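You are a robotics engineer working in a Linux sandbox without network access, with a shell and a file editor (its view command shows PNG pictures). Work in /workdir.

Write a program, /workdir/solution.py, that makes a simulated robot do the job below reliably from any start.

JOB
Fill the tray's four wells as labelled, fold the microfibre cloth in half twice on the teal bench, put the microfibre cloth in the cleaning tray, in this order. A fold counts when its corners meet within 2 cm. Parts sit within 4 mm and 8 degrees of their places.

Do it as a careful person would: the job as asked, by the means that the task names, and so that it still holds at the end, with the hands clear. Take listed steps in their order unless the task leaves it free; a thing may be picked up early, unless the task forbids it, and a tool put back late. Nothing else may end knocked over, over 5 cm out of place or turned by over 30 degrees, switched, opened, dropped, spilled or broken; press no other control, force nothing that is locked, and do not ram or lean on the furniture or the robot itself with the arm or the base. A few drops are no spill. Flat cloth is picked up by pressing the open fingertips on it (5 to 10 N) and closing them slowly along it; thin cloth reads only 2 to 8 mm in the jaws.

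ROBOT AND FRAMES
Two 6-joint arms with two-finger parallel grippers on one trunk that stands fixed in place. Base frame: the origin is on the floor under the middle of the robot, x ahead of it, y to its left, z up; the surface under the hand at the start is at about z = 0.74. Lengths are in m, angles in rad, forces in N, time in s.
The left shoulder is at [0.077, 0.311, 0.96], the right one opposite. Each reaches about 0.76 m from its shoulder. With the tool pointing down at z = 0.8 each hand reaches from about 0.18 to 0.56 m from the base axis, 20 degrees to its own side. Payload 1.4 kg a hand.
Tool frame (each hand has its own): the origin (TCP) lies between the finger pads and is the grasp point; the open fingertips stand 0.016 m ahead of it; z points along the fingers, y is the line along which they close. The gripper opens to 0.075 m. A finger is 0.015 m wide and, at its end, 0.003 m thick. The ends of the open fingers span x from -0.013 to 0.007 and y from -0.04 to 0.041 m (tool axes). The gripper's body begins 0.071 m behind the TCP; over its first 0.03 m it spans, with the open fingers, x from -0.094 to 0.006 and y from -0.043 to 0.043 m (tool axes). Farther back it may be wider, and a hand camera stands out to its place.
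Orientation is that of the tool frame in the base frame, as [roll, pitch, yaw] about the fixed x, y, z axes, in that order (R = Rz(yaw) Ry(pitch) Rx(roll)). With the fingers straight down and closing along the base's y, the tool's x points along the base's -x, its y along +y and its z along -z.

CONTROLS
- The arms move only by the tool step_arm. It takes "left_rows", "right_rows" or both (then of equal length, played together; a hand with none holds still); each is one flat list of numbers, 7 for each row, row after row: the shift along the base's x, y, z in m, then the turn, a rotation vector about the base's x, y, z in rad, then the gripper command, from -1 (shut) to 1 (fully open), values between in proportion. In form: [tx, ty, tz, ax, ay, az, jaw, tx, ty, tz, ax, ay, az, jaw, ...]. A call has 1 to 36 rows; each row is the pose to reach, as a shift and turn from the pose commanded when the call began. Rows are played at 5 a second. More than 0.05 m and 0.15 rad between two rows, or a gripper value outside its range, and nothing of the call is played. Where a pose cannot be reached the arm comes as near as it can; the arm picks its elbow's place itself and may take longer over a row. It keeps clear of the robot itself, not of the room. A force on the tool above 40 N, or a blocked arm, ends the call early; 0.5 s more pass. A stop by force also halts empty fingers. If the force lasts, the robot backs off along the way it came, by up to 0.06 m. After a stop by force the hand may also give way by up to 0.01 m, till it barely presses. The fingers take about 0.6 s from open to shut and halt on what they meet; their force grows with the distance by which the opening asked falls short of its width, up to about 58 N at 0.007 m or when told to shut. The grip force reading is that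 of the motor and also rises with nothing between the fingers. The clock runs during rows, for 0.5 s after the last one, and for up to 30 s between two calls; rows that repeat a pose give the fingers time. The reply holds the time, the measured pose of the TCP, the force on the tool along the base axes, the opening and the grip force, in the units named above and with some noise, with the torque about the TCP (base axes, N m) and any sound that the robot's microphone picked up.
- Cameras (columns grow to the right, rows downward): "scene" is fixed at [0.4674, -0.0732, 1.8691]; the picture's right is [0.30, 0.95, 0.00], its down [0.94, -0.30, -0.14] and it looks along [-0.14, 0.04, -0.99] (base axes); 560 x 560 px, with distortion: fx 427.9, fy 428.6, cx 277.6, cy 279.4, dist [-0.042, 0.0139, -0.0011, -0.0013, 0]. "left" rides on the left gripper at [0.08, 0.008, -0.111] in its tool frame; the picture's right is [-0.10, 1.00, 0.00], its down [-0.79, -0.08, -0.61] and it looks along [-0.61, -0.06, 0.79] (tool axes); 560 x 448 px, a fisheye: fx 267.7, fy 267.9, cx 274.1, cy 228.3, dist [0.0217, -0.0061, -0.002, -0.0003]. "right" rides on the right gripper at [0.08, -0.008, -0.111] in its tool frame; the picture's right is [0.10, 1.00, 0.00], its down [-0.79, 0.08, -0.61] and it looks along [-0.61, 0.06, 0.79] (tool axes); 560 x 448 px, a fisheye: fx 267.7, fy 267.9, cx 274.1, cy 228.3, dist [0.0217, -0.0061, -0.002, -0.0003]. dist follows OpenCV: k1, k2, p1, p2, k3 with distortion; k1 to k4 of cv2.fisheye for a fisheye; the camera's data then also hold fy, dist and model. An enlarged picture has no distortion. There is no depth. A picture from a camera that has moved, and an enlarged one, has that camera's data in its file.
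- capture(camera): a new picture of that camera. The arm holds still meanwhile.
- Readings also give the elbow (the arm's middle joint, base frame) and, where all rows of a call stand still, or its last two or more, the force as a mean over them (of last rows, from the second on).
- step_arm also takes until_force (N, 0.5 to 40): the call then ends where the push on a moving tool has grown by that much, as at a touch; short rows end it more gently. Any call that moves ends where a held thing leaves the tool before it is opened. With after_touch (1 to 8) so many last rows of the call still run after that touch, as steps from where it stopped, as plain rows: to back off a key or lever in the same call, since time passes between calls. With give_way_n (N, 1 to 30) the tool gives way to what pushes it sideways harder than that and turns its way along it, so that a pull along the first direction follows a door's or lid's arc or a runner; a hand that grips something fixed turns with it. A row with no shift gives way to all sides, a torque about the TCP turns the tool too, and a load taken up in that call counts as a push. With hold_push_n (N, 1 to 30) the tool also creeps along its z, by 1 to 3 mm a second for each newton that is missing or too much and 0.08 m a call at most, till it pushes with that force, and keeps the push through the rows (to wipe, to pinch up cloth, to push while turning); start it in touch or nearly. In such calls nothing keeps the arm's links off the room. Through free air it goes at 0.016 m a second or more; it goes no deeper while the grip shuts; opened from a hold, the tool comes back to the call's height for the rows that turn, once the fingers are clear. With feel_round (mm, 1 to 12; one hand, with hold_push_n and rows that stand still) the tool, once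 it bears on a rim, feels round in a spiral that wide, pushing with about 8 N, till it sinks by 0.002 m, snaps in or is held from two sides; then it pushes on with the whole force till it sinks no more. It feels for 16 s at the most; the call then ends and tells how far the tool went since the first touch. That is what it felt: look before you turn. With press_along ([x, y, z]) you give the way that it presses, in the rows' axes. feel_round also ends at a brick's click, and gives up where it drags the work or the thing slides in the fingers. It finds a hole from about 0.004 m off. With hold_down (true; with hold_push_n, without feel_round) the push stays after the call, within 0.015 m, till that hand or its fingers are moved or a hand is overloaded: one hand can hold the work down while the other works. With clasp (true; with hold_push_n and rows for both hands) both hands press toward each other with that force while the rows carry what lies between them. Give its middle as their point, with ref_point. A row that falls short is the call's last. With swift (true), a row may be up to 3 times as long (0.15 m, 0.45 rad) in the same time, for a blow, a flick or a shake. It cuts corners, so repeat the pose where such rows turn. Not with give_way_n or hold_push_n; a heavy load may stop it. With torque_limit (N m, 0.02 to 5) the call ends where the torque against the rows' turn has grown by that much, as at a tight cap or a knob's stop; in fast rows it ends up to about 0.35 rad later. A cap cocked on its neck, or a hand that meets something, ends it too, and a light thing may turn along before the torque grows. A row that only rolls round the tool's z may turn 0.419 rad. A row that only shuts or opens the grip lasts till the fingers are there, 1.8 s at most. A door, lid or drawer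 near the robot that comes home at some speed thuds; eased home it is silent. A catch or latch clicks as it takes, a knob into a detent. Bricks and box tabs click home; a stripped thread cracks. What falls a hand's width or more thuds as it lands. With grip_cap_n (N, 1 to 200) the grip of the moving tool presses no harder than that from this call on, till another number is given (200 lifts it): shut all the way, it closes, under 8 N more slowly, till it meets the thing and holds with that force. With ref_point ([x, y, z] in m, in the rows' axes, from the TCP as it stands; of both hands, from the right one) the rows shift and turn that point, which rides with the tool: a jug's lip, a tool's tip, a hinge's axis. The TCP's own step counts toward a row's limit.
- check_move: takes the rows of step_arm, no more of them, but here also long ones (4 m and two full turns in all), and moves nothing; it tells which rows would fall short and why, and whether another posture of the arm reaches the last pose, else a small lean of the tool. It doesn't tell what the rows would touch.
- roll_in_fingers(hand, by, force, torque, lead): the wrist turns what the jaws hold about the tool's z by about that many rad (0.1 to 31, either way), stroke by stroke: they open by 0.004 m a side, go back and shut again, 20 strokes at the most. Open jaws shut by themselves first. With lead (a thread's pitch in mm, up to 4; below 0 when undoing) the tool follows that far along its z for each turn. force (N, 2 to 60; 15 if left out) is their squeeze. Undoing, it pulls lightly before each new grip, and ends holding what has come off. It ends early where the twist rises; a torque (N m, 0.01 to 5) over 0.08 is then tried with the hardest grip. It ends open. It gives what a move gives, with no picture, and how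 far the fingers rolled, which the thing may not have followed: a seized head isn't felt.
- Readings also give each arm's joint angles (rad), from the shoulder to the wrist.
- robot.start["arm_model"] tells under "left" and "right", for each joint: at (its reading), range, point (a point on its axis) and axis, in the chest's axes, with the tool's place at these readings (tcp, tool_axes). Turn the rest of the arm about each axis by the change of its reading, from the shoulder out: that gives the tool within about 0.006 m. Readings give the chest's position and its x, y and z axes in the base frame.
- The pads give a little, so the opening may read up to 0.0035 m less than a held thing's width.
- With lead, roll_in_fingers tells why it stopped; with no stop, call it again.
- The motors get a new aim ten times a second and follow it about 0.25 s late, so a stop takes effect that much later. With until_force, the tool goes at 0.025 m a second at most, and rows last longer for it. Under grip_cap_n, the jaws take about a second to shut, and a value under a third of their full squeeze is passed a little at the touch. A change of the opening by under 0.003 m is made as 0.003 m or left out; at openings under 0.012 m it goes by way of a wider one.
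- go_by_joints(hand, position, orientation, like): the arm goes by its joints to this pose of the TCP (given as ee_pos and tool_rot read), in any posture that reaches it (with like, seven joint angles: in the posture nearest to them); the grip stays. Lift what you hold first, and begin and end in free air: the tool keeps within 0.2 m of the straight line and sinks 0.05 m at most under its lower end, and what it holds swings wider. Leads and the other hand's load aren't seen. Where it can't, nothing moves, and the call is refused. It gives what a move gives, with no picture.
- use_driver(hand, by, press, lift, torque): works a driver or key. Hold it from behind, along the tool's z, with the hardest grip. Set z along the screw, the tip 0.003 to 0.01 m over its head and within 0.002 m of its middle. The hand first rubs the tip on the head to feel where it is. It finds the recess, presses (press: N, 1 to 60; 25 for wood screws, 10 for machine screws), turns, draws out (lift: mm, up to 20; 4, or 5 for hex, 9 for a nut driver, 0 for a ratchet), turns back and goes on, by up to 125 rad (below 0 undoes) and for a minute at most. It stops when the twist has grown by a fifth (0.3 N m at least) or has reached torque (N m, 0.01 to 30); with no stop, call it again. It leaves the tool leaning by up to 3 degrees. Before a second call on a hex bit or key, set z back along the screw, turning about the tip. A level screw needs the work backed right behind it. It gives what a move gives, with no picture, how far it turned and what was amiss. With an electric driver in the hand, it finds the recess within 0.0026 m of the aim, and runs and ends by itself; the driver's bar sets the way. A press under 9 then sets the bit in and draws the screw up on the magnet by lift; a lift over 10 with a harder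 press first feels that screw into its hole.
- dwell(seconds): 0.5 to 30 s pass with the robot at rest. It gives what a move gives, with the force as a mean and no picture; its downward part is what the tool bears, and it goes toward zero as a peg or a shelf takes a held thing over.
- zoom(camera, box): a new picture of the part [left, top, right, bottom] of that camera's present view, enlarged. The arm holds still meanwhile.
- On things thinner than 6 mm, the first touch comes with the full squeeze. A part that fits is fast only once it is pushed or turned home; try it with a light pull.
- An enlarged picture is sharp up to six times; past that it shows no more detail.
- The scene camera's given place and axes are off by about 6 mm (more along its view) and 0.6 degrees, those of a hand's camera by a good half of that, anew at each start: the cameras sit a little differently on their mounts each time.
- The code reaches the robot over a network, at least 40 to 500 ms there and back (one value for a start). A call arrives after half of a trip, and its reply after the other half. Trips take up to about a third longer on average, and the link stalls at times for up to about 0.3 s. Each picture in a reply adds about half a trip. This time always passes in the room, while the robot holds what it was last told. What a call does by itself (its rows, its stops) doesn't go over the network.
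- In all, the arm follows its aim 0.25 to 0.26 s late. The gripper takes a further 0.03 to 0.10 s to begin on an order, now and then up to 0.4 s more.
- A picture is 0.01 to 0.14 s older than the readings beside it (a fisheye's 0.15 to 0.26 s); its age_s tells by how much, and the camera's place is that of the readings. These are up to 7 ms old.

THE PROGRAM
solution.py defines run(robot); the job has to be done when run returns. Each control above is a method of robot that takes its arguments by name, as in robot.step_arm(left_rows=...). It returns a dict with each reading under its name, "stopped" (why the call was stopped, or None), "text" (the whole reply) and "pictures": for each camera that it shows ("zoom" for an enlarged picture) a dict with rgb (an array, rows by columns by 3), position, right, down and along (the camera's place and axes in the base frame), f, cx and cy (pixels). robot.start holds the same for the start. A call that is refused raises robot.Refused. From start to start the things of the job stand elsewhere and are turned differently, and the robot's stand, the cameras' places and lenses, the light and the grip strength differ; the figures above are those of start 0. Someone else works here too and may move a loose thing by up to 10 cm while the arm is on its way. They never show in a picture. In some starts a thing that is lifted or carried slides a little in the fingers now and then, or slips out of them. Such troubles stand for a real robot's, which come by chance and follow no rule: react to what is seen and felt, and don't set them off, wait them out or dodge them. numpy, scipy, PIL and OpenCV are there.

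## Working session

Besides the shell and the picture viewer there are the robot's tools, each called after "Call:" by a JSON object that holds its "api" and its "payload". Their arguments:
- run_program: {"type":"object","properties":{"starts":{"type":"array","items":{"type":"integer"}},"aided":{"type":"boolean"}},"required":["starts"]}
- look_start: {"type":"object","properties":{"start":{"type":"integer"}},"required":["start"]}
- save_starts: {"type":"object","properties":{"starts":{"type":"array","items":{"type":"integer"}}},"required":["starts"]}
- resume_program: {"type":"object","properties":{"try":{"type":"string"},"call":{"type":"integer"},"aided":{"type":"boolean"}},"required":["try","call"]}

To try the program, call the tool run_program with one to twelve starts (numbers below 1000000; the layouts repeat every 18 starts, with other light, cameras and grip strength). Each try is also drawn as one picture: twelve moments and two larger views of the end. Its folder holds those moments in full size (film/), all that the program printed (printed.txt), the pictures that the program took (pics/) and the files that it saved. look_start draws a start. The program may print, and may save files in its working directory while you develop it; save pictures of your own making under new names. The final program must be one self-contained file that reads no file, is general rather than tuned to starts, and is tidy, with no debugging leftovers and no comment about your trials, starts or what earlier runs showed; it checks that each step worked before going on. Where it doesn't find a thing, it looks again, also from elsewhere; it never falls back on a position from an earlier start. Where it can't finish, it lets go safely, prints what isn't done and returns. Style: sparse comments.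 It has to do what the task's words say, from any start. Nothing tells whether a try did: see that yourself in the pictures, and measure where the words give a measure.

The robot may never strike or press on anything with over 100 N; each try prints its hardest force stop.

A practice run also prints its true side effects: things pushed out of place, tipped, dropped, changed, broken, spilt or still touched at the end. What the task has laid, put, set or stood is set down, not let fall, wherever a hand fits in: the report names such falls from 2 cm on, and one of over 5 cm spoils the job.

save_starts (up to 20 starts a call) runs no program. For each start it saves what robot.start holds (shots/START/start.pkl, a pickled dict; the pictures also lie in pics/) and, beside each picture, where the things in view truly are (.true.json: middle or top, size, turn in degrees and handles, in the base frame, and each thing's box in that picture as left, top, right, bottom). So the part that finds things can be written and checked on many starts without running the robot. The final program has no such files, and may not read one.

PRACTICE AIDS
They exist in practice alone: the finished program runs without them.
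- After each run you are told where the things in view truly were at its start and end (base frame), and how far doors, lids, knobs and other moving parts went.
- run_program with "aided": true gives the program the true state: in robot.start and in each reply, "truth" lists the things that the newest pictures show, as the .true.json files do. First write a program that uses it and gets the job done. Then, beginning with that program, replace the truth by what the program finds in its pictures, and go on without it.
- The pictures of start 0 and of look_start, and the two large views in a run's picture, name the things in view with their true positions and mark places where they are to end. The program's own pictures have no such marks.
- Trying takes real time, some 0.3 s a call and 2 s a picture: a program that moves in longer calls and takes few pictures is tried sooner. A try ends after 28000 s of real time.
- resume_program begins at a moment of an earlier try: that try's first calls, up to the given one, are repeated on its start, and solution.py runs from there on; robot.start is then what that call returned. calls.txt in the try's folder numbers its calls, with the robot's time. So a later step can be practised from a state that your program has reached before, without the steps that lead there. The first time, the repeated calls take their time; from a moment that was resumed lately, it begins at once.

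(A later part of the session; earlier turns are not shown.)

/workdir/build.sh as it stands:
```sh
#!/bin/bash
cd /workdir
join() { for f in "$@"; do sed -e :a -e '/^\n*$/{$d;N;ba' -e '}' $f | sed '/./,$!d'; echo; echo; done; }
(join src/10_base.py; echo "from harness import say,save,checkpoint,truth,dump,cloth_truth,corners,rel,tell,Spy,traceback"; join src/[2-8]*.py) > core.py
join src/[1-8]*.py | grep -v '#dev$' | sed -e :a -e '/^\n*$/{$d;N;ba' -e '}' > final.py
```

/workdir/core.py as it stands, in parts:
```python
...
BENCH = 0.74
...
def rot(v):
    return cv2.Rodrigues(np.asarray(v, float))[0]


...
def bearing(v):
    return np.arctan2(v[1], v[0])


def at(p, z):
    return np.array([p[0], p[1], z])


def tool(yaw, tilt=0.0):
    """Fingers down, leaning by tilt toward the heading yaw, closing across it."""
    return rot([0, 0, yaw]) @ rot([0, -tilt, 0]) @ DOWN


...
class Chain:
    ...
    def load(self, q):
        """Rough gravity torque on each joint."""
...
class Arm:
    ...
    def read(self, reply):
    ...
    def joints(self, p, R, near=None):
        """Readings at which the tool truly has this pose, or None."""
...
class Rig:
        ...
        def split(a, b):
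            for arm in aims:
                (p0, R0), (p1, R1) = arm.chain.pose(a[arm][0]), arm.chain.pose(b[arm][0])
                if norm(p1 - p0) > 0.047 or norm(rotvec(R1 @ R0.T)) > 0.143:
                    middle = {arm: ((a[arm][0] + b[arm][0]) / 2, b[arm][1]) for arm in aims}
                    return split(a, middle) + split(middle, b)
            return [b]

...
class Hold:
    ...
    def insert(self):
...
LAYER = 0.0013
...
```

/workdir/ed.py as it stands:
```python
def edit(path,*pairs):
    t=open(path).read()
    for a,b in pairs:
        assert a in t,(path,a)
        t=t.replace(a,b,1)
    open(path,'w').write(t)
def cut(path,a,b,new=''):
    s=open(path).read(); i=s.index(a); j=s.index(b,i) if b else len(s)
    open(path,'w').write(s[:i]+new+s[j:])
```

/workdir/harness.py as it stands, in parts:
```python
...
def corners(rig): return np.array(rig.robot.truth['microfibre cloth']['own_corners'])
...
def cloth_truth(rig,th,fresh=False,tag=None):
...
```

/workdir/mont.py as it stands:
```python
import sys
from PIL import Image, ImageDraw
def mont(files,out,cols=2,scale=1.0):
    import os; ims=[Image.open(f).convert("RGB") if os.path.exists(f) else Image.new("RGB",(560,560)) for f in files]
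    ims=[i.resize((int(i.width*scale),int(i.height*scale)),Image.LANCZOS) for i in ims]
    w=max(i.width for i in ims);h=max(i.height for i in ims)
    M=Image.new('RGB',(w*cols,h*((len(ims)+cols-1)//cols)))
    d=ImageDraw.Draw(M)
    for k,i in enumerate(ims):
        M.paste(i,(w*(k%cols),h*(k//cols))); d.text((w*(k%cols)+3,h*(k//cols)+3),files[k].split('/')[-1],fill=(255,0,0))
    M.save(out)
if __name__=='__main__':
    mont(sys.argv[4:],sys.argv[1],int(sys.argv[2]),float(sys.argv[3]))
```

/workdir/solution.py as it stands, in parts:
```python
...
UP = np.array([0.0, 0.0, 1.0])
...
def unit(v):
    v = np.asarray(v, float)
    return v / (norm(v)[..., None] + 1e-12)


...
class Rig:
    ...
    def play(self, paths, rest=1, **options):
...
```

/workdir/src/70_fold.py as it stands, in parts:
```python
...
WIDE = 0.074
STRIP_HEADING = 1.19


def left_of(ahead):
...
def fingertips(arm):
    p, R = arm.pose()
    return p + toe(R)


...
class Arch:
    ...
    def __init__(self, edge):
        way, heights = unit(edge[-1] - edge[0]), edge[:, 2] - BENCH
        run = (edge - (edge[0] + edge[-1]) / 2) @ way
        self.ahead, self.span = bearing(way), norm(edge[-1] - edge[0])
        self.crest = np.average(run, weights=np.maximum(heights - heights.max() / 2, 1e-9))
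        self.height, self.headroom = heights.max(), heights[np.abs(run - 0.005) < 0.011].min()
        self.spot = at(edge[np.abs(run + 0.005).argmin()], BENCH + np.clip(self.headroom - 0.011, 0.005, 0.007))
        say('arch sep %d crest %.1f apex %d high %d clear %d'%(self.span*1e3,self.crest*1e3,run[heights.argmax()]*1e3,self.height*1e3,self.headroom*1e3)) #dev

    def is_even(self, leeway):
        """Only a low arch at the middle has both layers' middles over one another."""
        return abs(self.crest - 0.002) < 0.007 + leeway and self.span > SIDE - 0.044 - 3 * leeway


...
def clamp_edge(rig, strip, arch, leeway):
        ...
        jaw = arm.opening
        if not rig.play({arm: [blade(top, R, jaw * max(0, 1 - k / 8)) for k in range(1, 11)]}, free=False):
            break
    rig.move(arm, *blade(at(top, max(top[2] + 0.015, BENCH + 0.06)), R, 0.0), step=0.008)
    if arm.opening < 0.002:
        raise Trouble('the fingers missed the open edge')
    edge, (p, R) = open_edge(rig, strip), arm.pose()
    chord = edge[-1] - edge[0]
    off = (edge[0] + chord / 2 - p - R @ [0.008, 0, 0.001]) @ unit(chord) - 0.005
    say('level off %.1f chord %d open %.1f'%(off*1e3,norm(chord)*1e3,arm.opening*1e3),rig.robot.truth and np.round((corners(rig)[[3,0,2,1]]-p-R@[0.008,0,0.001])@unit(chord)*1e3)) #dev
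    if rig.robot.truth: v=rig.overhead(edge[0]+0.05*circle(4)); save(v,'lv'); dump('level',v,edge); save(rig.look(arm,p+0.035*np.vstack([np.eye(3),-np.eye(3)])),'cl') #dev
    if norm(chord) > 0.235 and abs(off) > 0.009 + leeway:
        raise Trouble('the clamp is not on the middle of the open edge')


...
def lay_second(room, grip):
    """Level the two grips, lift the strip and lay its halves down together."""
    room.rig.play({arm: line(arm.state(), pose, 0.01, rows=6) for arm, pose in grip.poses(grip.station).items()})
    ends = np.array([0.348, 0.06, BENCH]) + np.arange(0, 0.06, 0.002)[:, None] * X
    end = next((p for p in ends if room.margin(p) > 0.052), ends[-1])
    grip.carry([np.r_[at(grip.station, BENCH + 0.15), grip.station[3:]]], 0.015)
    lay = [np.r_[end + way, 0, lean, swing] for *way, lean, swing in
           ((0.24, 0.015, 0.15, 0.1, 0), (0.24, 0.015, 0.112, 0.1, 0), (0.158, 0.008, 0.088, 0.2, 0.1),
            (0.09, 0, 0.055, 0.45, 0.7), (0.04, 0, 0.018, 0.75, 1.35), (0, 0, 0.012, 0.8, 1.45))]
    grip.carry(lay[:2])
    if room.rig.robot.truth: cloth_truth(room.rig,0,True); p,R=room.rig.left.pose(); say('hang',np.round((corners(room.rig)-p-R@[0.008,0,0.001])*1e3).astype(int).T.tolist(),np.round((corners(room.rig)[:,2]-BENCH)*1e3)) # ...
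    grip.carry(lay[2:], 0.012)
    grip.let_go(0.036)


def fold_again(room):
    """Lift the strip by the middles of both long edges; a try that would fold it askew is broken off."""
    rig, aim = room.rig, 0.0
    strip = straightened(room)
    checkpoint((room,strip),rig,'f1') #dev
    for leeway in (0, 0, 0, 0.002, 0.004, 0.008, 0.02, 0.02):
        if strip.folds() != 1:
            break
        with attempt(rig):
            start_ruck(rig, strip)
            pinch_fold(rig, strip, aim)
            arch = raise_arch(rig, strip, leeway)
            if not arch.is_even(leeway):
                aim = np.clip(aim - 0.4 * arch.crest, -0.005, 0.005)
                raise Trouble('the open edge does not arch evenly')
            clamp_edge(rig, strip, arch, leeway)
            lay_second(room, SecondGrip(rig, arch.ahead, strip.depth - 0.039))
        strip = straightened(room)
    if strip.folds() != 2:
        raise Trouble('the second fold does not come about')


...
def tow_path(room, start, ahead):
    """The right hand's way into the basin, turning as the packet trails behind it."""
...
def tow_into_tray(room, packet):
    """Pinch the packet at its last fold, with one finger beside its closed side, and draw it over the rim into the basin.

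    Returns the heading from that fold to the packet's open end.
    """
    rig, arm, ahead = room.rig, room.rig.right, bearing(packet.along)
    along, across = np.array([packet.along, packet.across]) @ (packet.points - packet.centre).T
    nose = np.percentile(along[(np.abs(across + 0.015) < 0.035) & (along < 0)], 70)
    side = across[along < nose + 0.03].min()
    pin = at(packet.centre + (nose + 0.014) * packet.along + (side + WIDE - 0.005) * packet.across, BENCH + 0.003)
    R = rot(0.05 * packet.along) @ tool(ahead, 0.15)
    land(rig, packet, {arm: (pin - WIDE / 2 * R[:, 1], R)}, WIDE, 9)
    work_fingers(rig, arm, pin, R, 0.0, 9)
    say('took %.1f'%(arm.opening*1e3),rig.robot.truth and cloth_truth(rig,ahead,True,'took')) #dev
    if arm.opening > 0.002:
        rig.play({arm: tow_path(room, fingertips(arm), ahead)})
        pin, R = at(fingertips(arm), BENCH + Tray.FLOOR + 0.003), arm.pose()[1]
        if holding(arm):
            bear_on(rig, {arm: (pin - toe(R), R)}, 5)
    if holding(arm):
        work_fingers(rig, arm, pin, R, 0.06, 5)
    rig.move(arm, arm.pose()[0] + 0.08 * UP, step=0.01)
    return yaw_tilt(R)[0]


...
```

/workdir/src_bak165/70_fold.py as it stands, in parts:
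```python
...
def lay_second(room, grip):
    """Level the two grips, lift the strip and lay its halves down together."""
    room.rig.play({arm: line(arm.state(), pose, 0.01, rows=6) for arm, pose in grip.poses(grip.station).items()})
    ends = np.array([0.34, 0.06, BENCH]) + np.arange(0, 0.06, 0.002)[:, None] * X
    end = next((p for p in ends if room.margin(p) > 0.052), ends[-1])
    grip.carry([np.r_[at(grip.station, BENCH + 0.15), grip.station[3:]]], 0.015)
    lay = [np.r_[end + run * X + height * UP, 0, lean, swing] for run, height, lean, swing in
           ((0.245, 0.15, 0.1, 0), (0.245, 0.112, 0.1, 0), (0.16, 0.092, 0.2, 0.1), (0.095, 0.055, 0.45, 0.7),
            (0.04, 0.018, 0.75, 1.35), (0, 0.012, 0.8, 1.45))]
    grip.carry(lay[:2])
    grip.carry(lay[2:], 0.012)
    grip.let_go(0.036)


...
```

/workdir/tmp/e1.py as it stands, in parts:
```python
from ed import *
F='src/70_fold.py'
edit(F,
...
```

View /workdir/tmp/m.png

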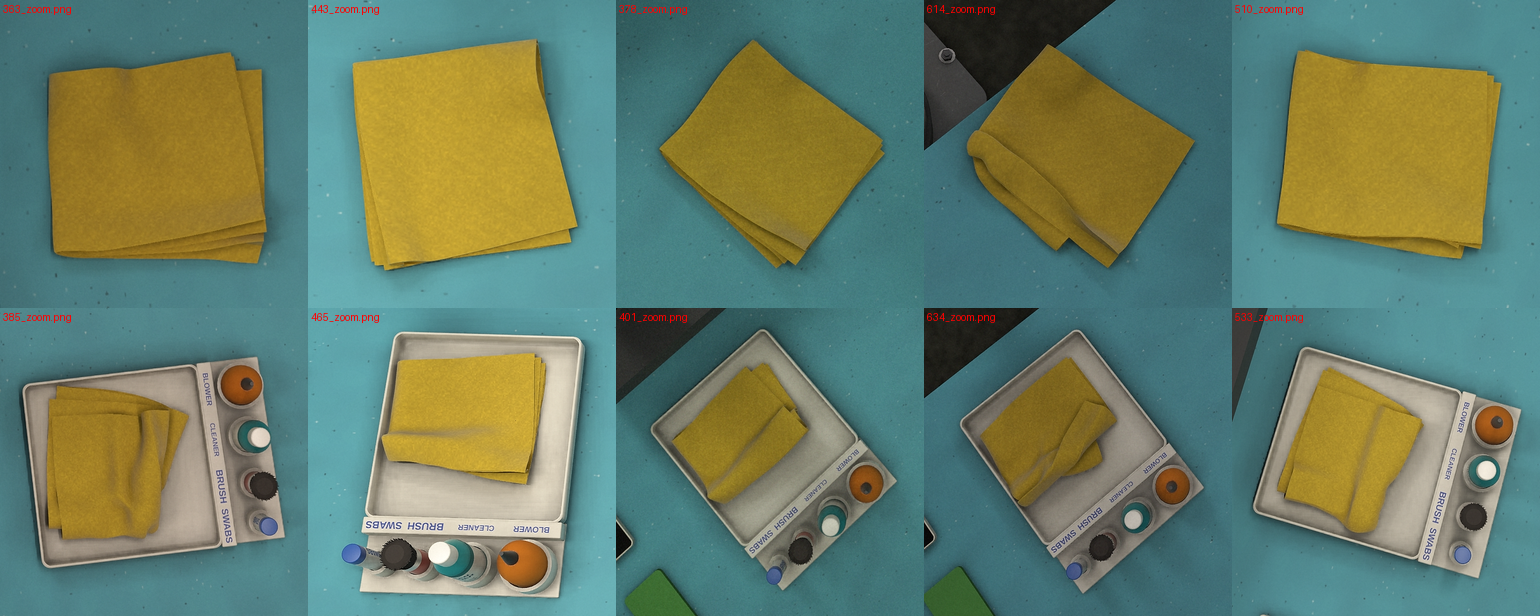

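```bash
cd /workdir; cat dev.py; tail -32 runs/172_start416/calls.txt | cut -c1-200; ls runs/172_start416 runs/172_start416/film; python - <<'EOF'
import json
print(json.load(open('/workdir/runs/172_start416/pics/385_zoom.json')).keys())
EOF
```

```text
import sys; sys.path.insert(0,'/workdir')
from core import *
from harness import *
def plough(rig):
    L=rig.left; rig.overhead()
    todo=sorted([np.array(rig.robot.truth[n]['centre']) for n in ('air blower','screen cleaner','dust brush','swab tube') if n in rig.robot.truth],key=lambda p:-p[1])
    for p in todo:
        if p[1]>0.42 or p[0]<0.27 or p[0]>0.63: continue
        R=tool(0,0.2 if p[0]<0.48 else 0.75); a=np.array([p[0],p[1]-0.06,0.765]); b=np.array([p[0]-0.02,0.49,0.765])
        try:
            rig.swing({L:(a+0.11*UP,R,0.0)}); rig.play({L:route([L.state(),(a,R,0.0),(b,R,0.0),(b+0.11*UP,R,0.0)],step=0.04)},rest=0)
        except Trouble as e: say(e)
def bare(robot):
    rig=Rig(Spy(robot)); rig.calibrate(); room=Room(rig); room.find_tray(); plough(rig)
    for t in room.things: t.stowed=True
    room.set_tray(room.tray); return room
329 626.4 s capture
330 626.7 s zoom
331 627.0 s capture
332 627.4 s zoom
333 627.9 s capture
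334 628.2 s zoom
335 634.9 s step_arm
336 635.1 s capture
337 637.4 s step_arm
338 638.5 s step_arm
339 639.6 s step_arm
340 640.7 s step_arm
341 640.9 s zoom
342 643.1 s step_arm
343 648.5 s step_arm
344 655.6 s step_arm
345 662.8 s step_arm
346 664.7 s step_arm
347 668.8 s step_arm
348 671.8 s step_arm
349 673.7 s step_arm
350 680.9 s step_arm
351 681.1 s capture
352 681.4 s zoom
353 681.9 s capture
354 682.2 s zoom
355 682.5 s capture
356 682.9 s zoom
357 683.5 s zoom
358 683.9 s zoom
359 684.3 s zoom
360 684.7 s zoom
runs/172_start416:
calls.txt
film
film.png
pics
printed.txt
solution.py

runs/172_start416/film:
00_0s.png
01_32s.png
02_70s.png
03_120s.png
04_170s.png
05_229s.png
06_322s.png
07_440s.png
08_541s.png
09_627s.png
10_681s.png
11_685s.png
dict_keys(['position', 'right', 'down', 'along', 'f', 'cx', 'cy', 'age_s'])
```

```bash
cd /workdir && cat > tmp/e2.py <<'EOF'
from ed import *
F='src/70_fold.py'
edit(F,
("np.abs(run + 0.005).argmin()]","np.abs(run + 0.009).argmin()]"),
("heights[np.abs(run - 0.005) < 0.011].min()","heights[np.abs(run) < 0.011].min()"),
("abs(self.crest - 0.002) < 0.007","abs(self.crest) < 0.008"),
("@ unit(chord) - 0.005","@ unit(chord) - 0.008"),
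("""    lay = [np.r_[end + way, 0, lean, swing] for *way, lean, swing in
           ((0.24, 0.015, 0.15, 0.1, 0), (0.24, 0.015, 0.112, 0.1, 0), (0.158, 0.008, 0.088, 0.2, 0.1),
            (0.09, 0, 0.055, 0.45, 0.7), (0.04, 0, 0.018, 0.75, 1.35), (0, 0, 0.012, 0.8, 1.45))]
""","""    lay = [np.r_[end + run * X + height * UP, 0, lean, swing] for run, height, lean, swing in
           ((0.24, 0.15, 0.1, 0), (0.24, 0.112, 0.1, 0), (0.158, 0.088, 0.2, 0.1), (0.09, 0.055, 0.45, 0.7),
            (0.04, 0.018, 0.75, 1.35), (0, 0.012, 0.8, 1.45))]
"""),
("(nose + 0.014)","(nose + 0.008)"),
("""        rig.play({arm: tow_path(room, fingertips(arm), ahead)})
""","""        rig.play({arm: tow_path(room, fingertips(arm), ahead)})
        say('towed %.1f'%(arm.opening*1e3),rig.robot.truth and cloth_truth(rig,1.45,True,'towed')) #dev
"""),
("    for leeway in (0, 0, 0, 0.002, 0.004, 0.008, 0.02, 0.02):","    for leeway in LEEWAYS:"),
("STRIP_HEADING = 1.19\n","STRIP_HEADING = 1.19\nLEEWAYS = 0, 0, 0, 0.002, 0.004, 0.008, 0.02, 0.02\n"),
)
EOF
python tmp/e2.py && ./build.sh && cat runs/171_start340/solution.py
```

```text
import sys; sys.path.insert(0,'/workdir')
from core import *
from harness import *
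from dev import bare
@guarded
def run(robot):
    room=bare(robot); fold_once(room); fold_again(room)
    s=Sheet(room.rig); save(room.rig.overhead(s.frame),'e')
    ahead=tow_into_tray(room,s)
    s=Sheet(room.rig,ahead,BENCH+0.006); tell('TRAY',s); overhang(room,s); save(room.rig.overhead(s.frame),'t')
```

```bash
cd /workdir && cp solution.py final_172.py && sed 's/^@guarded/import core; core.LEEWAYS=(0,0.003,0.02)\n@guarded/' runs/171_start340/solution.py > solution.py && cp solution.py stub.py && cat solution.py
```

```text
import sys; sys.path.insert(0,'/workdir')
from core import *
from harness import *
from dev import bare
import core; core.LEEWAYS=(0,0.003,0.02)
@guarded
def run(robot):
    room=bare(robot); fold_once(room); fold_again(room)
    s=Sheet(room.rig); save(room.rig.overhead(s.frame),'e')
    ahead=tow_into_tray(room,s)
    s=Sheet(room.rig,ahead,BENCH+0.006); tell('TRAY',s); overhang(room,s); save(room.rig.overhead(s.frame),'t')
```

Call:
{"api": "run_program", "payload": {"starts": [420,421,422,423,424,425], "aided": true}}

```text
start 420: the program ran to its end; ended at 378 s after 157 calls; force stops 0; side effects: ct blower on the floor; ct bottle on the floor; ct blower was dropped, not set down; ct bottle was dropped, not set down; picture: runs/173_start420/film.png
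truly, at the start (base frame, m): air blower middle [0.38, 0.306, 0.792], turned -129.0 degrees; screen cleaner middle [0.459, 0.304, 0.794], turned 128.0 degrees; dust brush middle [0.71, 0.327, 0.781], turned -9.0 degrees; swab tube middle [0.42, 0.187, 0.779], turned -81.0 degrees; microfibre cloth middle [0.552, 0.0, 0.742], its own corners [[0.376, 0.137, 0.741], [0.412, -0.174, 0.741], [0.728, -0.134, 0.741], [0.69, 0.169, 0.741]], 99% lying open; teal bench top [0.648, -0.325, 0.74], turned -90.0 degrees; tray top [0.463, -0.315, 0.744], turned -90.0 degrees; cleaning tray middle [0.5, -0.315, 0.754], turned -90.0 degrees
truly, at the end (base frame, m): screen cleaner middle [0.43, 0.729, 0.018], turned 17.0 degrees; dust brush middle [0.71, 0.327, 0.781], turned -9.0 degrees; swab tube middle [0.449, 0.341, 0.749], turned -36.0 degrees; microfibre cloth middle [0.454, -0.314, 0.753], its own corners [[0.391, -0.233, 0.747], [0.384, -0.233, 0.749], [0.378, -0.252, 0.749], [0.392, -0.237, 0.745]], 22% lying open; teal bench top [0.648, -0.325, 0.74], turned -90.0 degrees; tray top [0.463, -0.315, 0.744], turned -90.0 degrees; bridge bar middle [0.364, -0.715, 0.745], turned -90.0 degrees; white phone middle [0.433, -0.59, 0.745], turned -90.0 degrees; thumb nut middle [0.42, -0.715, 0.747], turned 0.0 degrees

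start 421: the program ran to its end; ended at 200 s after 93 calls; force stops 0; side effects: ct blower on the floor; ct bottle on the floor; ct blower was dropped, not set down; ct bottle was dropped, not set down; picture: runs/173_start421/film.png
truly, at the start (base frame, m): air blower middle [0.564, 0.321, 0.792], turned -71.0 degrees; screen cleaner middle [0.615, 0.39, 0.794], turned -155.0 degrees; dust brush middle [0.346, 0.227, 0.781], turned 138.0 degrees; swab tube middle [0.361, 0.297, 0.779], turned -93.0 degrees; microfibre cloth middle [0.516, 0.047, 0.742], its own corners [[0.337, 0.18, 0.741], [0.38, -0.13, 0.741], [0.695, -0.083, 0.741], [0.65, 0.219, 0.741]], 99% lying open; teal bench top [0.598, -0.275, 0.74], turned -90.0 degrees; tray top [0.413, -0.265, 0.744], turned -90.0 degrees; cleaning tray middle [0.45, -0.265, 0.754], turned -90.0 degrees
truly, at the end (base frame, m): dust brush middle [0.304, 0.225, 0.753], turned 162.0 degrees; swab tube middle [0.37, 0.362, 0.749], turned 171.0 degrees; microfibre cloth middle [0.471, 0.078, 0.742], its own corners [[0.352, 0.205, 0.741], [0.643, 0.08, 0.741], [0.646, 0.08, 0.743], [0.355, 0.204, 0.743]], 47% lying open; teal bench top [0.598, -0.275, 0.74], turned -90.0 degrees; tray top [0.413, -0.265, 0.744], turned -90.0 degrees; bridge bar middle [0.314, -0.665, 0.745], turned -90.0 degrees; thumb nut middle [0.37, -0.665, 0.747], turned 0.0 degrees; white phone middle [0.383, -0.54, 0.745], turned -90.0 degrees; thumb nut middle [0.428, -0.665, 0.747], turned 0.0 degrees; pressure plate middle [0.383, -0.79, 0.748], turned -90.0 degrees
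Trying again: the left hand cannot reach [0.5  0.12 0.85].
Trying again: the left hand cannot reach [0.5  0.12 0.85].
Trying again: the left hand cannot reach [0.5  0.12 0.85].

start 422: the program ran to its end; ended at 654 s after 303 calls; force stops 0; side effects: ct bottle on the floor; picture: runs/173_start422/film.png
truly, at the start (base frame, m): air blower middle [0.382, 0.44, 0.792], turned 157.0 degrees; screen cleaner middle [0.41, 0.37, 0.794], turned 46.0 degrees; dust brush middle [0.308, 0.456, 0.781], turned 148.0 degrees; swab tube middle [0.241, 0.297, 0.779], turned -90.0 degrees; microfibre cloth middle [0.428, 0.105, 0.742], its own corners [[0.246, 0.233, 0.741], [0.296, -0.075, 0.741], [0.61, -0.02, 0.741], [0.558, 0.281, 0.741]], 99% lying open; teal bench top [0.498, -0.225, 0.74], turned -90.0 degrees; tray top [0.313, -0.215, 0.744], turned -90.0 degrees; cleaning tray middle [0.35, -0.215, 0.754], turned -90.0 degrees
truly, at the end (base frame, m): air blower middle [0.372, 0.503, 0.792], turned -142.0 degrees; screen cleaner middle [0.438, 0.776, 0.018], turned 8.0 degrees; dust brush middle [0.308, 0.456, 0.781], turned 148.0 degrees; swab tube middle [0.241, 0.297, 0.779], turned -90.0 degrees; microfibre cloth middle [0.319, -0.209, 0.754], its own corners [[0.272, -0.122, 0.747], [0.304, -0.108, 0.776], [0.293, -0.119, 0.763], [0.265, -0.13, 0.745]], 23% lying open; teal bench top [0.498, -0.225, 0.74], turned -90.0 degrees; tray top [0.313, -0.215, 0.744], turned -90.0 degrees; bridge bar middle [0.214, -0.615, 0.745], turned -90.0 degrees; thumb nut middle [0.27, -0.615, 0.747], turned 0.0 degrees; white phone middle [0.283, -0.49, 0.745], turned -90.0 degrees; thumb nut middle [0.328, -0.615, 0.747], turned 0.0 degrees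; pressure plate middle [0.283, -0.74, 0.748], turned -90.0 degrees; green pad middle [0.423, -0.45, 0.744], turned 0.0 degrees; red pad middle [0.423, -0.78, 0.744], turned 0.0 degrees
Trying again: the open edge does not arch evenly.
Trying again: the open edge does not arch evenly.

start 423: the program ran to its end; ended at 367 s after 163 calls; force stops 1, the hardest at 40 N; side effects: ct blower on the floor; ct bottle on the floor; ct bottle was dropped, not set down; ct blower was dropped, not set down; picture: runs/173_start423/film.png
truly, at the start (base frame, m): air blower middle [0.417, 0.229, 0.792], turned 77.0 degrees; screen cleaner middle [0.47, 0.336, 0.794], turned 44.0 degrees; dust brush middle [0.492, 0.4, 0.781], turned -166.0 degrees; swab tube middle [0.318, 0.214, 0.779], turned -98.0 degrees; microfibre cloth middle [0.496, 0.052, 0.742], its own corners [[0.309, 0.174, 0.741], [0.371, -0.133, 0.741], [0.683, -0.066, 0.741], [0.62, 0.232, 0.741]], 99% lying open; teal bench top [0.598, -0.275, 0.74], turned -90.0 degrees; tray top [0.413, -0.265, 0.744], turned -90.0 degrees; cleaning tray middle [0.45, -0.265, 0.754], turned -90.0 degrees
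truly, at the end (base frame, m): screen cleaner middle [0.469, 0.997, 0.018], turned 0.0 degrees; dust brush middle [0.484, 0.454, 0.753], turned 161.0 degrees; swab tube middle [0.324, 0.268, 0.749], turned -179.0 degrees; microfibre cloth middle [0.407, -0.267, 0.752], its own corners [[0.349, -0.172, 0.746], [0.36, -0.172, 0.749], [0.343, -0.203, 0.751], [0.366, -0.17, 0.745]], 23% lying open; teal bench top [0.598, -0.275, 0.74], turned -90.0 degrees; tray top [0.413, -0.265, 0.744], turned -90.0 degrees; bridge bar middle [0.314, -0.665, 0.745], turned -90.0 degrees; thumb nut middle [0.37, -0.665, 0.747], turned 0.0 degrees; white phone middle [0.383, -0.54, 0.745], turned -90.0 degrees; thumb nut middle [0.428, -0.665, 0.747], turned 0.0 degrees; pressure plate middle [0.383, -0.79, 0.748], turned -90.0 degrees

start 424: the program ran to its end; ended at 304 s after 157 calls; force stops 0; side effects: ct bottle on the floor; picture: runs/173_start424/film.png
truly, at the start (base frame, m): air blower middle [0.205, 0.399, 0.792], turned -126.0 degrees; screen cleaner middle [0.426, 0.351, 0.794], turned -79.0 degrees; dust brush middle [0.328, 0.337, 0.781], turned 8.0 degrees; swab tube middle [0.248, 0.232, 0.779], turned -112.0 degrees; microfibre cloth middle [0.441, 0.057, 0.742], its own corners [[0.249, 0.17, 0.741], [0.324, -0.133, 0.741], [0.633, -0.053, 0.741], [0.557, 0.242, 0.741]], 99% lying open; teal bench top [0.498, -0.275, 0.74], turned -90.0 degrees; tray top [0.313, -0.265, 0.744], turned -90.0 degrees; cleaning tray middle [0.35, -0.265, 0.754], turned -90.0 degrees
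truly, at the end (base frame, m): air blower middle [0.205, 0.399, 0.792], turned -126.0 degrees; screen cleaner middle [0.452, 1.226, 0.018], turned 2.0 degrees; dust brush middle [0.362, 0.456, 0.753], turned -36.0 degrees; swab tube middle [0.219, 0.25, 0.749], turned -122.0 degrees; microfibre cloth middle [0.299, -0.266, 0.753], its own corners [[0.237, -0.173, 0.745], [0.261, -0.166, 0.752], [0.254, -0.179, 0.749], [0.229, -0.195, 0.745]], 24% lying open; teal bench top [0.498, -0.275, 0.74], turned -90.0 degrees; tray top [0.313, -0.265, 0.744], turned -90.0 degrees; bridge bar middle [0.214, -0.665, 0.745], turned -90.0 degrees; white phone middle [0.283, -0.54, 0.745], turned -90.0 degrees; thumb nut middle [0.27, -0.665, 0.747], turned 0.0 degrees; thumb nut middle [0.328, -0.665, 0.747], turned 0.0 degrees; pressure plate middle [0.283, -0.79, 0.748], turned -90.0 degrees; green pad middle [0.423, -0.5, 0.744], turned 0.0 degrees

start 425: the program ran to its end; ended at 543 s after 263 calls; force stops 0; side effects: none; picture: runs/173_start425/film.png
truly, at the start (base frame, m): air blower middle [0.444, 0.444, 0.792], turned -100.0 degrees; screen cleaner middle [0.265, 0.491, 0.794], turned -112.0 degrees; dust brush middle [0.248, 0.429, 0.781], turned -83.0 degrees; swab tube middle [0.235, 0.329, 0.779], turned -120.0 degrees; microfibre cloth middle [0.398, 0.103, 0.742], its own corners [[0.239, 0.259, 0.741], [0.239, -0.054, 0.741], [0.558, -0.049, 0.741], [0.554, 0.256, 0.741]], 96% lying open; teal bench top [0.498, -0.225, 0.74], turned -90.0 degrees; tray top [0.313, -0.215, 0.744], turned -90.0 degrees; cleaning tray middle [0.35, -0.215, 0.754], turned -90.0 degrees
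truly, at the end (base frame, m): air blower middle [0.444, 0.444, 0.792], turned -100.0 degrees; screen cleaner middle [0.265, 0.491, 0.794], turned -112.0 degrees; dust brush middle [0.248, 0.429, 0.781], turned -83.0 degrees; swab tube middle [0.235, 0.329, 0.779], turned -120.0 degrees; microfibre cloth middle [0.486, 0.095, 0.743], its own corners [[0.34, 0.19, 0.741], [0.654, 0.134, 0.741], [0.654, 0.137, 0.742], [0.342, 0.19, 0.743]], 46% lying open; teal bench top [0.498, -0.225, 0.74], turned -90.0 degrees; tray top [0.313, -0.215, 0.744], turned -90.0 degrees; bridge bar middle [0.214, -0.615, 0.745], turned -90.0 degrees; thumb nut middle [0.27, -0.615, 0.747], turned 0.0 degrees; white phone middle [0.283, -0.49, 0.745], turned -90.0 degrees; thumb nut middle [0.328, -0.615, 0.747], turned 0.0 degrees; pressure plate middle [0.283, -0.74, 0.748], turned -90.0 degrees; green pad middle [0.423, -0.45, 0.744], turned 0.0 degrees; red pad middle [0.423, -0.78, 0.744], turned 0.0 degrees
Trying again: the clamp is not on the middle of the open edge.
Trying again: the open edge does not arch evenly.
Trying again: the cloth is no longer where it was.
Trying again: the cloth is no longer where it was.
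Trying again: the cloth is no longer where it was.
```

```bash
cd /workdir; for d in runs/173_start*; do echo == $d; grep "^arch\|^AGAIN\|^took\|^towed\|^level\|^TRAY\|^strip.*folds 2\|Error" $d/dev.txt | cut -c1-200; done; python mont.py tmp/m.png 6 0.45 runs/173_start*/e.png runs/173_start*/took.png runs/173_start*/t.png
```

```text
== runs/173_start420
arch sep 282 crest -6.7 apex -14 high 34 clear 21
level off -4.2 chord 270 open 2.5 [-131. -132.  136.  138.]
strip [383.  72.] [139. 164.  99.  24.] folds 2 max 14 pairs 11  9 along [-4  3  3 -2] across [-4 -6  3  7] up [2 4 6 1] mid [446 150]
took 4.7 max 14 pairs 11 13 along [ 5  7 -6 -6] across [-4  2  4 -2] up [2 4 6 1] mid [438 148]
towed 3.7 max 23 pairs  4 20 along [  7   5 -15   3] across [-4  2  7 -5] up [7 9 9 5] mid [ 386 -238]
TRAY [ 453. -322.] [149. 128.  86.  21.] folds 2 max 23 pairs  4 19 along [  6   6 -14   2] across [-4  3  7 -6] up [7 9 9 5] mid [ 386 -239]
== runs/173_start421
AGAIN the left hand cannot reach [0.5  0.12 0.85] 
AGAIN the left hand cannot reach [0.5  0.12 0.85] 
AGAIN the left hand cannot reach [0.5  0.12 0.85] 
== runs/173_start422
arch sep 284 crest 17.2 apex 17 high 21 clear 6
arch sep 278 crest 16.0 apex 16 high 23 clear 7
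arch sep 275 crest 17.8 apex 19 high 24 clear 7
arch sep 272 crest 16.8 apex 17 high 25 clear 7
AGAIN the open edge does not arch evenly 
arch sep 282 crest 11.0 apex 16 high 38 clear 25
AGAIN the open edge does not arch evenly 
arch sep 282 crest 11.3 apex 13 high 27 clear 7
arch sep 275 crest 9.6 apex 11 high 33 clear 10
arch sep 269 crest 7.8 apex 11 high 37 clear 21
level off 4.0 chord 263 open 2.6 [-117. -121.  143.  142.]
strip [388.  71.] [131. 170.  96.  23.] folds 2 max 70 pairs 20  5 along [ 10 -15 -10  14] across [ 18 -27 -28  37] up [1 1 3 1] mid [442 152]
took 4.6 max 67 pairs 18  6 along [-18  28  28 -37] across [  5 -10  -3   8] up [1 1 2 1] mid [437 156]
towed 4.0 max 55 pairs 10 19 along [ -4  15   1 -12] across [ 12 -19 -10  18] up [ 7 37 26  5] mid [ 285 -117]
TRAY [ 314. -215.] [134. 138.  68.  21.] folds 2 max 54 pairs 10 20 along [ -6  19   4 -17] across [ 10 -14  -9  13] up [ 7 36 23  5] mid [ 284 -120]
== runs/173_start423
arch sep 283 crest -0.3 apex 0 high 29 clear 25
level off -4.1 chord 265 open 2.5 [-126. -129.  136.  136.]
strip [370.  74.] [147. 150. 102.  23.] folds 2 max 17 pairs 17  7 along [  7   0   3 -10] across [ 2 -3  4 -2] up [1 4 5 1] mid [432 160]
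took 5.0 max 17 pairs 17 11 along [ 0  4 -6  3] across [ 8 -1  3 -9] up [1 4 6 1] mid [430 160]
towed 4.6 max 38 pairs 16 33 along [  6   7 -23  10] across [  6  -4   8 -10] up [ 6  9 11  5] mid [ 354 -178]
TRAY [ 401. -265.] [145. 136.  77.  22.] folds 2 max 40 pairs 17 35 along [  6   8 -26  12] across [ 7 -4  6 -9] up [ 6  9 11  5] mid [ 355 -179]
== runs/173_start424
arch sep 284 crest 2.0 apex 1 high 13 clear 8
arch sep 275 crest 1.0 apex 2 high 18 clear 14
level off 1.5 chord 254 open 2.6 [-116. -119.  135.  134.]
strip [381.  76.] [138. 166.  92.  25.] folds 2 max 63 pairs 31  5 along [ 10  -9 -13  12] across [  5 -19 -22  36] up [1 1 2 1] mid [440 159]
took 9.2 max 61 pairs 29  3 along [ -6  21  20 -35] across [ 12 -12 -14  14] up [1 1 3 1] mid [430 158]
towed 7.9 max 43 pairs 23 13 along [  5  12   2 -18] across [  8 -15  -8  15] up [ 5 16 11  5] mid [ 246 -176]
TRAY [ 301. -268.] [150. 140.  80.  22.] folds 2 max 43 pairs 23 15 along [  4  15   1 -19] across [  9 -13  -9  13] up [ 5 12  9  5] mid [ 245 -178]
== runs/173_start425
arch sep 283 crest -0.8 apex 2 high 34 clear 27
level off 14.4 chord 272 open 2.9 [-111. -114.  158.  157.]
AGAIN the clamp is not on the middle of the open edge 
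arch sep 282 crest 13.8 apex 19 high 25 clear 9
AGAIN the open edge does not arch evenly 
AGAIN the cloth is no longer where it was 
AGAIN the cloth is no longer where it was 
AGAIN the cloth is no longer where it was 
```

View /workdir/tmp/m.png

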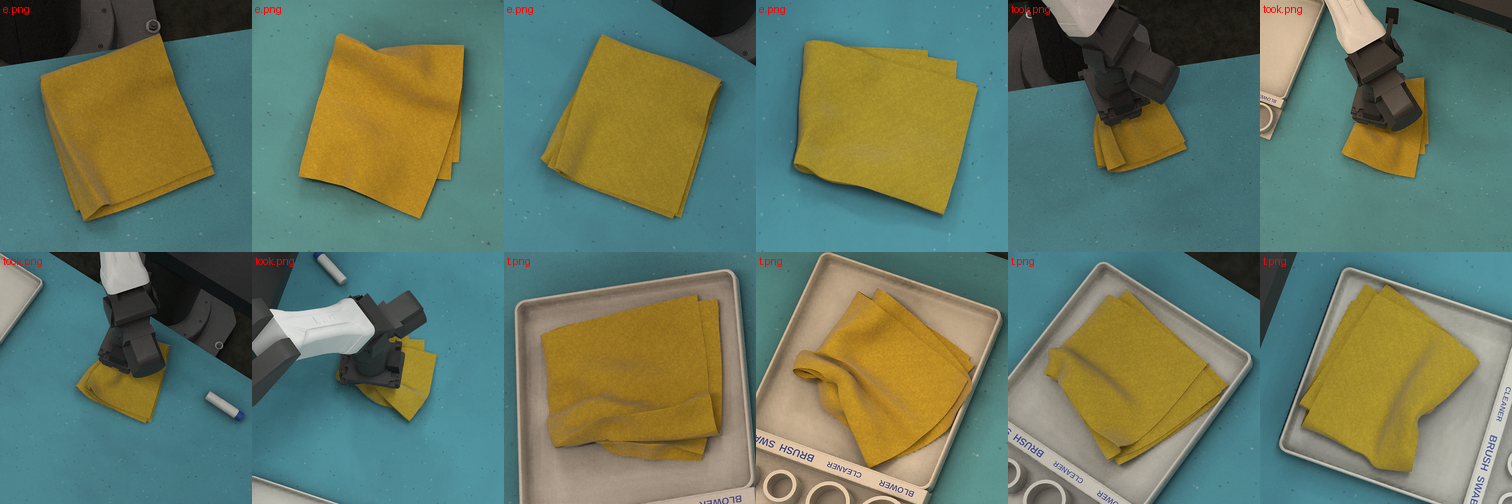

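```bash
cd /workdir; cat > tmp/r.py <<'EOF'
import glob,re,numpy as np
for d in sorted(glob.glob('/workdir/runs/1[67]*_start*')):
    try: L=open(d+'/dev.txt').read().split('\n')
    except: continue
    n=int(d.split('/')[-1][:3])
    if n<162: continue
    arch=None;aim=None
    for i,l in enumerate(L):
        if l.startswith('pinched') and 'aim' in l: aim=l.split('aim')[1]
        if l.startswith('arch'): arch=l
        if l.startswith('level') and '[' in l:
            v=np.array([float(x) for x in re.findall(r'-?\d+\.?\d*',l.split('[')[1])])
            res=''
            for k in L[i+1:i+14]:
                if k.startswith('AGAIN'): res='rej';break
                if k.startswith('strip') and 'along' in k:
                    g=re.search(r'along \[(.*?)\] across \[(.*?)\]',k); a=np.array(g[1].split(),float); c=-np.array(g[2].split(),float)
                    res='max %s  b-t %5.1f acr %5.1f  C0-C3 %3d C2-C1 %3d'%(re.search(r'max +(\d+)',k)[1],(c[0]+c[3]-c[1]-c[2])/2,(a[1]+a[2]-a[0]-a[3])/2,c[0]-c[3],c[2]-c[1]);break
            print(d.split('/')[-1][:3],d[-3:],'aim',aim,arch[5:],'| m %5.1f'%v.mean(),'ply %4.1f'%((v[0]+v[2]-v[1]-v[3])/2),'ch',l.split()[4],'|',res)
EOF
python tmp/r.py; grep -v "^   \[" runs/173_start421/dev.txt | tail -12 | cut -c1-200; grep -v "^   \[" runs/173_start425/dev.txt | tail -14 | cut -c1-200; grep "^   \[" runs/173_start42[24]/dev.txt | tail -12 | cut -c1-250; grep ^hang runs/173*/dev.txt
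```

```text
162 355 aim None 0.036 sep 258 apex -2 41 clear 17 | m  10.0 ply  4.0 ch -121. | 
162 356 aim None 0.041 sep 283 apex 6 29 clear 22 | m   2.2 ply  1.5 ch -130. | 
162 357 aim None 0.046 sep 273 apex -13 41 clear 13 | m  -4.5 ply  0.0 ch -131. | 
162 397 aim None 0.041 sep 284 apex 2 30 clear 18 | m  -1.8 ply  2.5 ch -137. | 
162 398 aim None 0.041 sep 274 apex -9 36 clear 16 | m   1.8 ply -1.5 ch -132. | 
162 399 aim None 0.041 sep 282 apex 4 32 clear 26 | m   2.0 ply  2.0 ch -131. | 
171 340 aim  0.0 sep 284 crest -1.1 apex -1 high 31 clear 22 | m   0.8 ply  1.5 ch 262 | max 20  b-t   8.0 acr   0.0  C0-C3  10 C2-C1  10
171 341 aim  -5.0 sep 275 crest 0.6 apex 10 high 30 clear 29 | m   4.2 ply  5.5 ch 261 | max 22  b-t   0.5 acr  -6.0  C0-C3  22 C2-C1   1
171 342 aim  0.0 sep 284 crest -3.6 apex -2 high 31 clear 20 | m  -3.5 ply  2.0 ch 257 | max 20  b-t  11.0 acr  10.0  C0-C3   5 C2-C1  -9
171 343 aim  -5.0 sep 283 crest 3.4 apex 1 high 33 clear 27 | m  -8.2 ply  3.5 ch 266 | rej
171 343 aim  -2.8 sep 278 crest -2.7 apex -3 high 18 clear 12 | m  -7.0 ply  2.0 ch 264 | max 116  b-t  -3.5 acr  60.0  C0-C3 -63 C2-C1  10
171 345 aim  -3.8 sep 282 crest 2.7 apex 0 high 33 clear 26 | m   0.0 ply  3.0 ch 263 | max 24  b-t  13.0 acr  18.0  C0-C3   9 C2-C1   1
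171 346 aim  0.0 sep 284 crest 6.1 apex 3 high 23 clear 20 | m   3.0 ply  0.0 ch 258 | max 20  b-t   6.5 acr  13.0  C0-C3   6 C2-C1  -9
173 420 aim  0.0 sep 282 crest -6.7 apex -14 high 34 clear 21 | m   2.8 ply -0.5 ch 270 | max 14  b-t  -3.0 acr   6.0  C0-C3  11 C2-C1  -9
173 422 aim  -5.0 sep 269 crest 7.8 apex 11 high 37 clear 21 | m  11.8 ply  2.5 ch 263 | max 70  b-t -55.0 acr -24.5  C0-C3  19 C2-C1   1
173 423 aim  0.0 sep 283 crest -0.3 apex 0 high 29 clear 25 | m   4.2 ply  1.5 ch 265 | max 17  b-t   0.5 acr   3.0  C0-C3  -4 C2-C1  -7
173 424 aim  0.0 sep 275 crest 1.0 apex 2 high 18 clear 14 | m   8.5 ply  2.0 ch 254 | max 63  b-t -41.0 acr -22.0  C0-C3  31 C2-C1   3
173 425 aim  0.0 sep 283 crest -0.8 apex 2 high 34 clear 27 | m  22.5 ply  2.0 ch 272 | rej
strip [471.  78.] [141. 317.  66.  45.] folds 1 max 319 pairs  3  3 along [-1  0  2 -1] across [ 160 -157 -160  157] up [1 1 3 3] mid [499 142]
Traceback (most recent call last):
  File "/workdir/harness.py", line 52, in run
    try: f(robot)
         ~^^^^^^^
  File "solution.py", line 8, in run
    room=bare(robot); fold_once(room); fold_again(room)
                                       ~~~~~~~~~~^^^^^^
  File "/workdir/core.py", line 2306, in fold_again
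    raise Trouble('the second fold does not come about')
core.Trouble: the second fold does not come about

land [-4. -0.  4.] [ 1.  7. 17.]
bore [-0.  1. -0.] [-3.  1. -4.]
strip [487.  93.] [143. 311.  80.  44.] folds 1 max 318 pairs  2  3 along [ 0 -2  1  0] across [ 160 -159 -159  158] up [1 1 2 3] mid [498 163]
Traceback (most recent call last):
  File "/workdir/harness.py", line 52, in run
    try: f(robot)
         ~^^^^^^^
  File "solution.py", line 8, in run
    room=bare(robot); fold_once(room); fold_again(room)
                                       ~~~~~~~~~~^^^^^^
  File "/workdir/core.py", line 2306, in fold_again
    raise Trouble('the second fold does not come about')
core.Trouble: the second fold does not come about

runs/173_start422/dev.txt:   [38 step_arm t=53.0] ['heard: thud, thud']
runs/173_start422/dev.txt:   [52 step_arm t=78.1] ['stopped in row 5 (left hand): the held thing left the tool; the commanded pose is now the measured one']
runs/173_start424/dev.txt:   [37 step_arm t=47.0] ['heard: thud, thud, thud']
runs/173_start420/dev.txt:hang [[1, 35, 37, -15], [14, 21, 21, 11], [-158, -130, -112, -155]] [ 2. 30. 48.  5.]
runs/173_start422/dev.txt:hang [[1, 61, 67, -38], [24, 28, 31, 25], [-136, -124, -121, -122]] [21. 33. 36. 35.]
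runs/173_start423/dev.txt:hang [[-10, 19, 53, -29], [38, 35, 32, 23], [-141, -126, -109, -150]] [22. 37. 54. 13.]
runs/173_start424/dev.txt:hang [[-14, 41, 44, -14], [47, 32, 32, 35], [-130, -124, -121, -121]] [34. 40. 43. 43.]
```

```bash
cd /workdir && cat runs/173_start425/dev.txt | cut -c1-170 | tail -42 | head -34; ls runs/173_start425/pics | grep png | tail -32 | tr '\n' ' '; cat > tmp/t.py <<'EOF'
import sys; sys.path.insert(0,'/workdir')
import pickle
from core import *
room,strip=pickle.load(open('/workdir/runs/173_start421/cp_f1.pkl','rb')); rig=room.rig
arm, way = rig.left, unit(strip.corners[2] - strip.corners[3])
spot = at(strip.corners[2:].mean(0) + 0.007 * way - 0.018 * strip.along, BENCH + 2 * LAYER)
print(arm.chain.limits.T, arm.errors[:6])
for dy in (0,0.1):
  for lean in (0,0.06,0.12):
    out = unit(at(spot - arm.shoulder, 0))
    R = rot(lean*np.cross(out,UP))@tool(bearing(way) - np.pi / 2+dy, 0.1)
    print(dy,lean,[arm.joints(at(spot,z),R) for z in (0.757,0.85)])
EOF
python tmp/t.py
```

```text
strip [476.  75.] [141. 294.  70.  41.] folds 1 max 308 pairs  3  5 along [-1  0  2 -1] across [ 154 -150 -154  150] up [1 1 3 3] mid [498 142]
land [ 3. -3. 10.] [ 9. -2. 18.]
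bore [-0.  1. -1.] [ 2. -5. -3.]
strip [476.  77.] [141. 307.  70.  43.] folds 1 max 316 pairs  3  3 along [-1  0  1 -1] across [ 158 -155 -158  155] up [1 1 3 3] mid [498 144]
land [-4. -0. 11.]
bore [-3. -0. -2.]
land [ 6. -3. 16.]
bore [-1. -1. -4.]
pinched 4.9 aim 0.0
lift 32 283
arch sep 282 crest 13.8 apex 19 high 25 clear 9
  true [-130. -132.  149.  151.]
AGAIN the open edge does not arch evenly 
bore [-0.  0. -1.]
   [184 step_arm t=374.4] ["right hand out of reach, approached as far as the arm can: row 1 (row 1: the arm can't take that pose from this posture; short by 0.0 m and 0.
strip [470.  64.] [140. 276.  71.  39.] folds 1 max 302 pairs  3  2 along [-1  1  0  0] across [ 152 -150 -151  149] up [1 1 3 3] mid [491 130]
land [ 1. -4. 10.] [-16.  -5.  -2.]
AGAIN the cloth is no longer where it was 
strip [478.  72.] [141. 287.  75.  41.] folds 1 max 302 pairs  3  1 along [ 0  1  0 -1] across [ 152 -150 -150  149] up [1 1 2 3] mid [494 140]
land [-2.  1. 10.] [-14.   1.  -3.]
AGAIN the cloth is no longer where it was 
strip [487.  83.] [142. 302.  80.  43.] folds 1 max 306 pairs  3  1 along [ 0  1  0 -1] across [ 154 -152 -153  151] up [1 1 2 3] mid [499 153]
land [ 0.  2. 22.]
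bore [-3.  0. -2.]
land [-24.   1.  -4.]
AGAIN the cloth is no longer where it was 
strip [500.  83.] [139. 284.  82.  41.] folds 1 max 309 pairs  5  3 along [ 0 -2  1  0] across [ 155 -154 -152  150] up [1 1 2 3] mid [508 152]
   [249 step_arm t=519.1] ['right hand out of reach, approached as far as the arm can: row 2 (row 2: the arm would meet the other arm; short by 0.009 m and 0.0 rad)']
land [-4. -0.  4.] [ 1.  7. 17.]
bore [-0.  1. -0.] [-3.  1. -4.]
strip [487.  93.] [143. 311.  80.  44.] folds 1 max 318 pairs  2  3 along [ 0 -2  1  0] across [ 160 -159 -159  158] up [1 1 2 3] mid [498 163]
Traceback (most recent call last):
  File "/workdir/harness.py", line 52, in run
    try: f(robot)
182_scene.png 183_zoom.png 186_left.png 191_zoom.png 201_right.png 206_zoom.png 210_zoom.png 214_left.png 215_zoom.png 227_scene.png 228_zoom.png 231_left.png 232_right.png 237_zoom.png 243_scene.png 244_zoom.png 247_left.png 248_right.png 252_zoom.png 259_scene.png 260_zoom.png 262_left.png 267_zoom.png 276_right.png 280_zoom.png 284_scene.png 285_zoom.png 288_left.png 289_right.png 294_zoom.png 301_scene.png 302_zoom.png [[-2.5831 -1.5359  0.0349 -1.5359  0.0349 -2.0595]
 [ 3.0194  2.0595  3.0543  1.5359  3.1067  2.0595]] [ 0.0071 -0.0149 -0.003  -0.1374 -0.006   0.0783]
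0 0 [array([ 0.4197,  1.1819,  0.8832,  1.2167,  1.477 , -1.6237]), None]
0 0.06 [array([ 0.4206,  1.1025,  1.0438,  1.0751,  1.4797, -1.6229]), array([ 0.4206,  1.002 ,  0.8611,  1.3584,  1.4797, -1.6229])]
0 0.12 [array([ 0.4216,  1.0376,  1.1786,  0.9448,  1.4825, -1.6222]), array([ 0.4216,  0.9176,  1.024 ,  1.2197,  1.4825, -1.6222])]
0.1 0 [array([ 0.4193,  1.1941,  0.8586,  1.219 ,  1.4778, -1.5236]), None]
0.1 0.06 [array([ 0.4202,  1.1122,  1.024 ,  1.0752,  1.4804, -1.5229]), array([ 0.4202,  1.015 ,  0.8361,  1.3604,  1.4804, -1.5229])]
0.1 0.12 [array([ 0.4211,  1.0456,  1.1616,  0.9437,  1.4832, -1.5222]), array([ 0.4211,  0.9279,  1.0039,  1.2193,  1.4832, -1.5222])]
```

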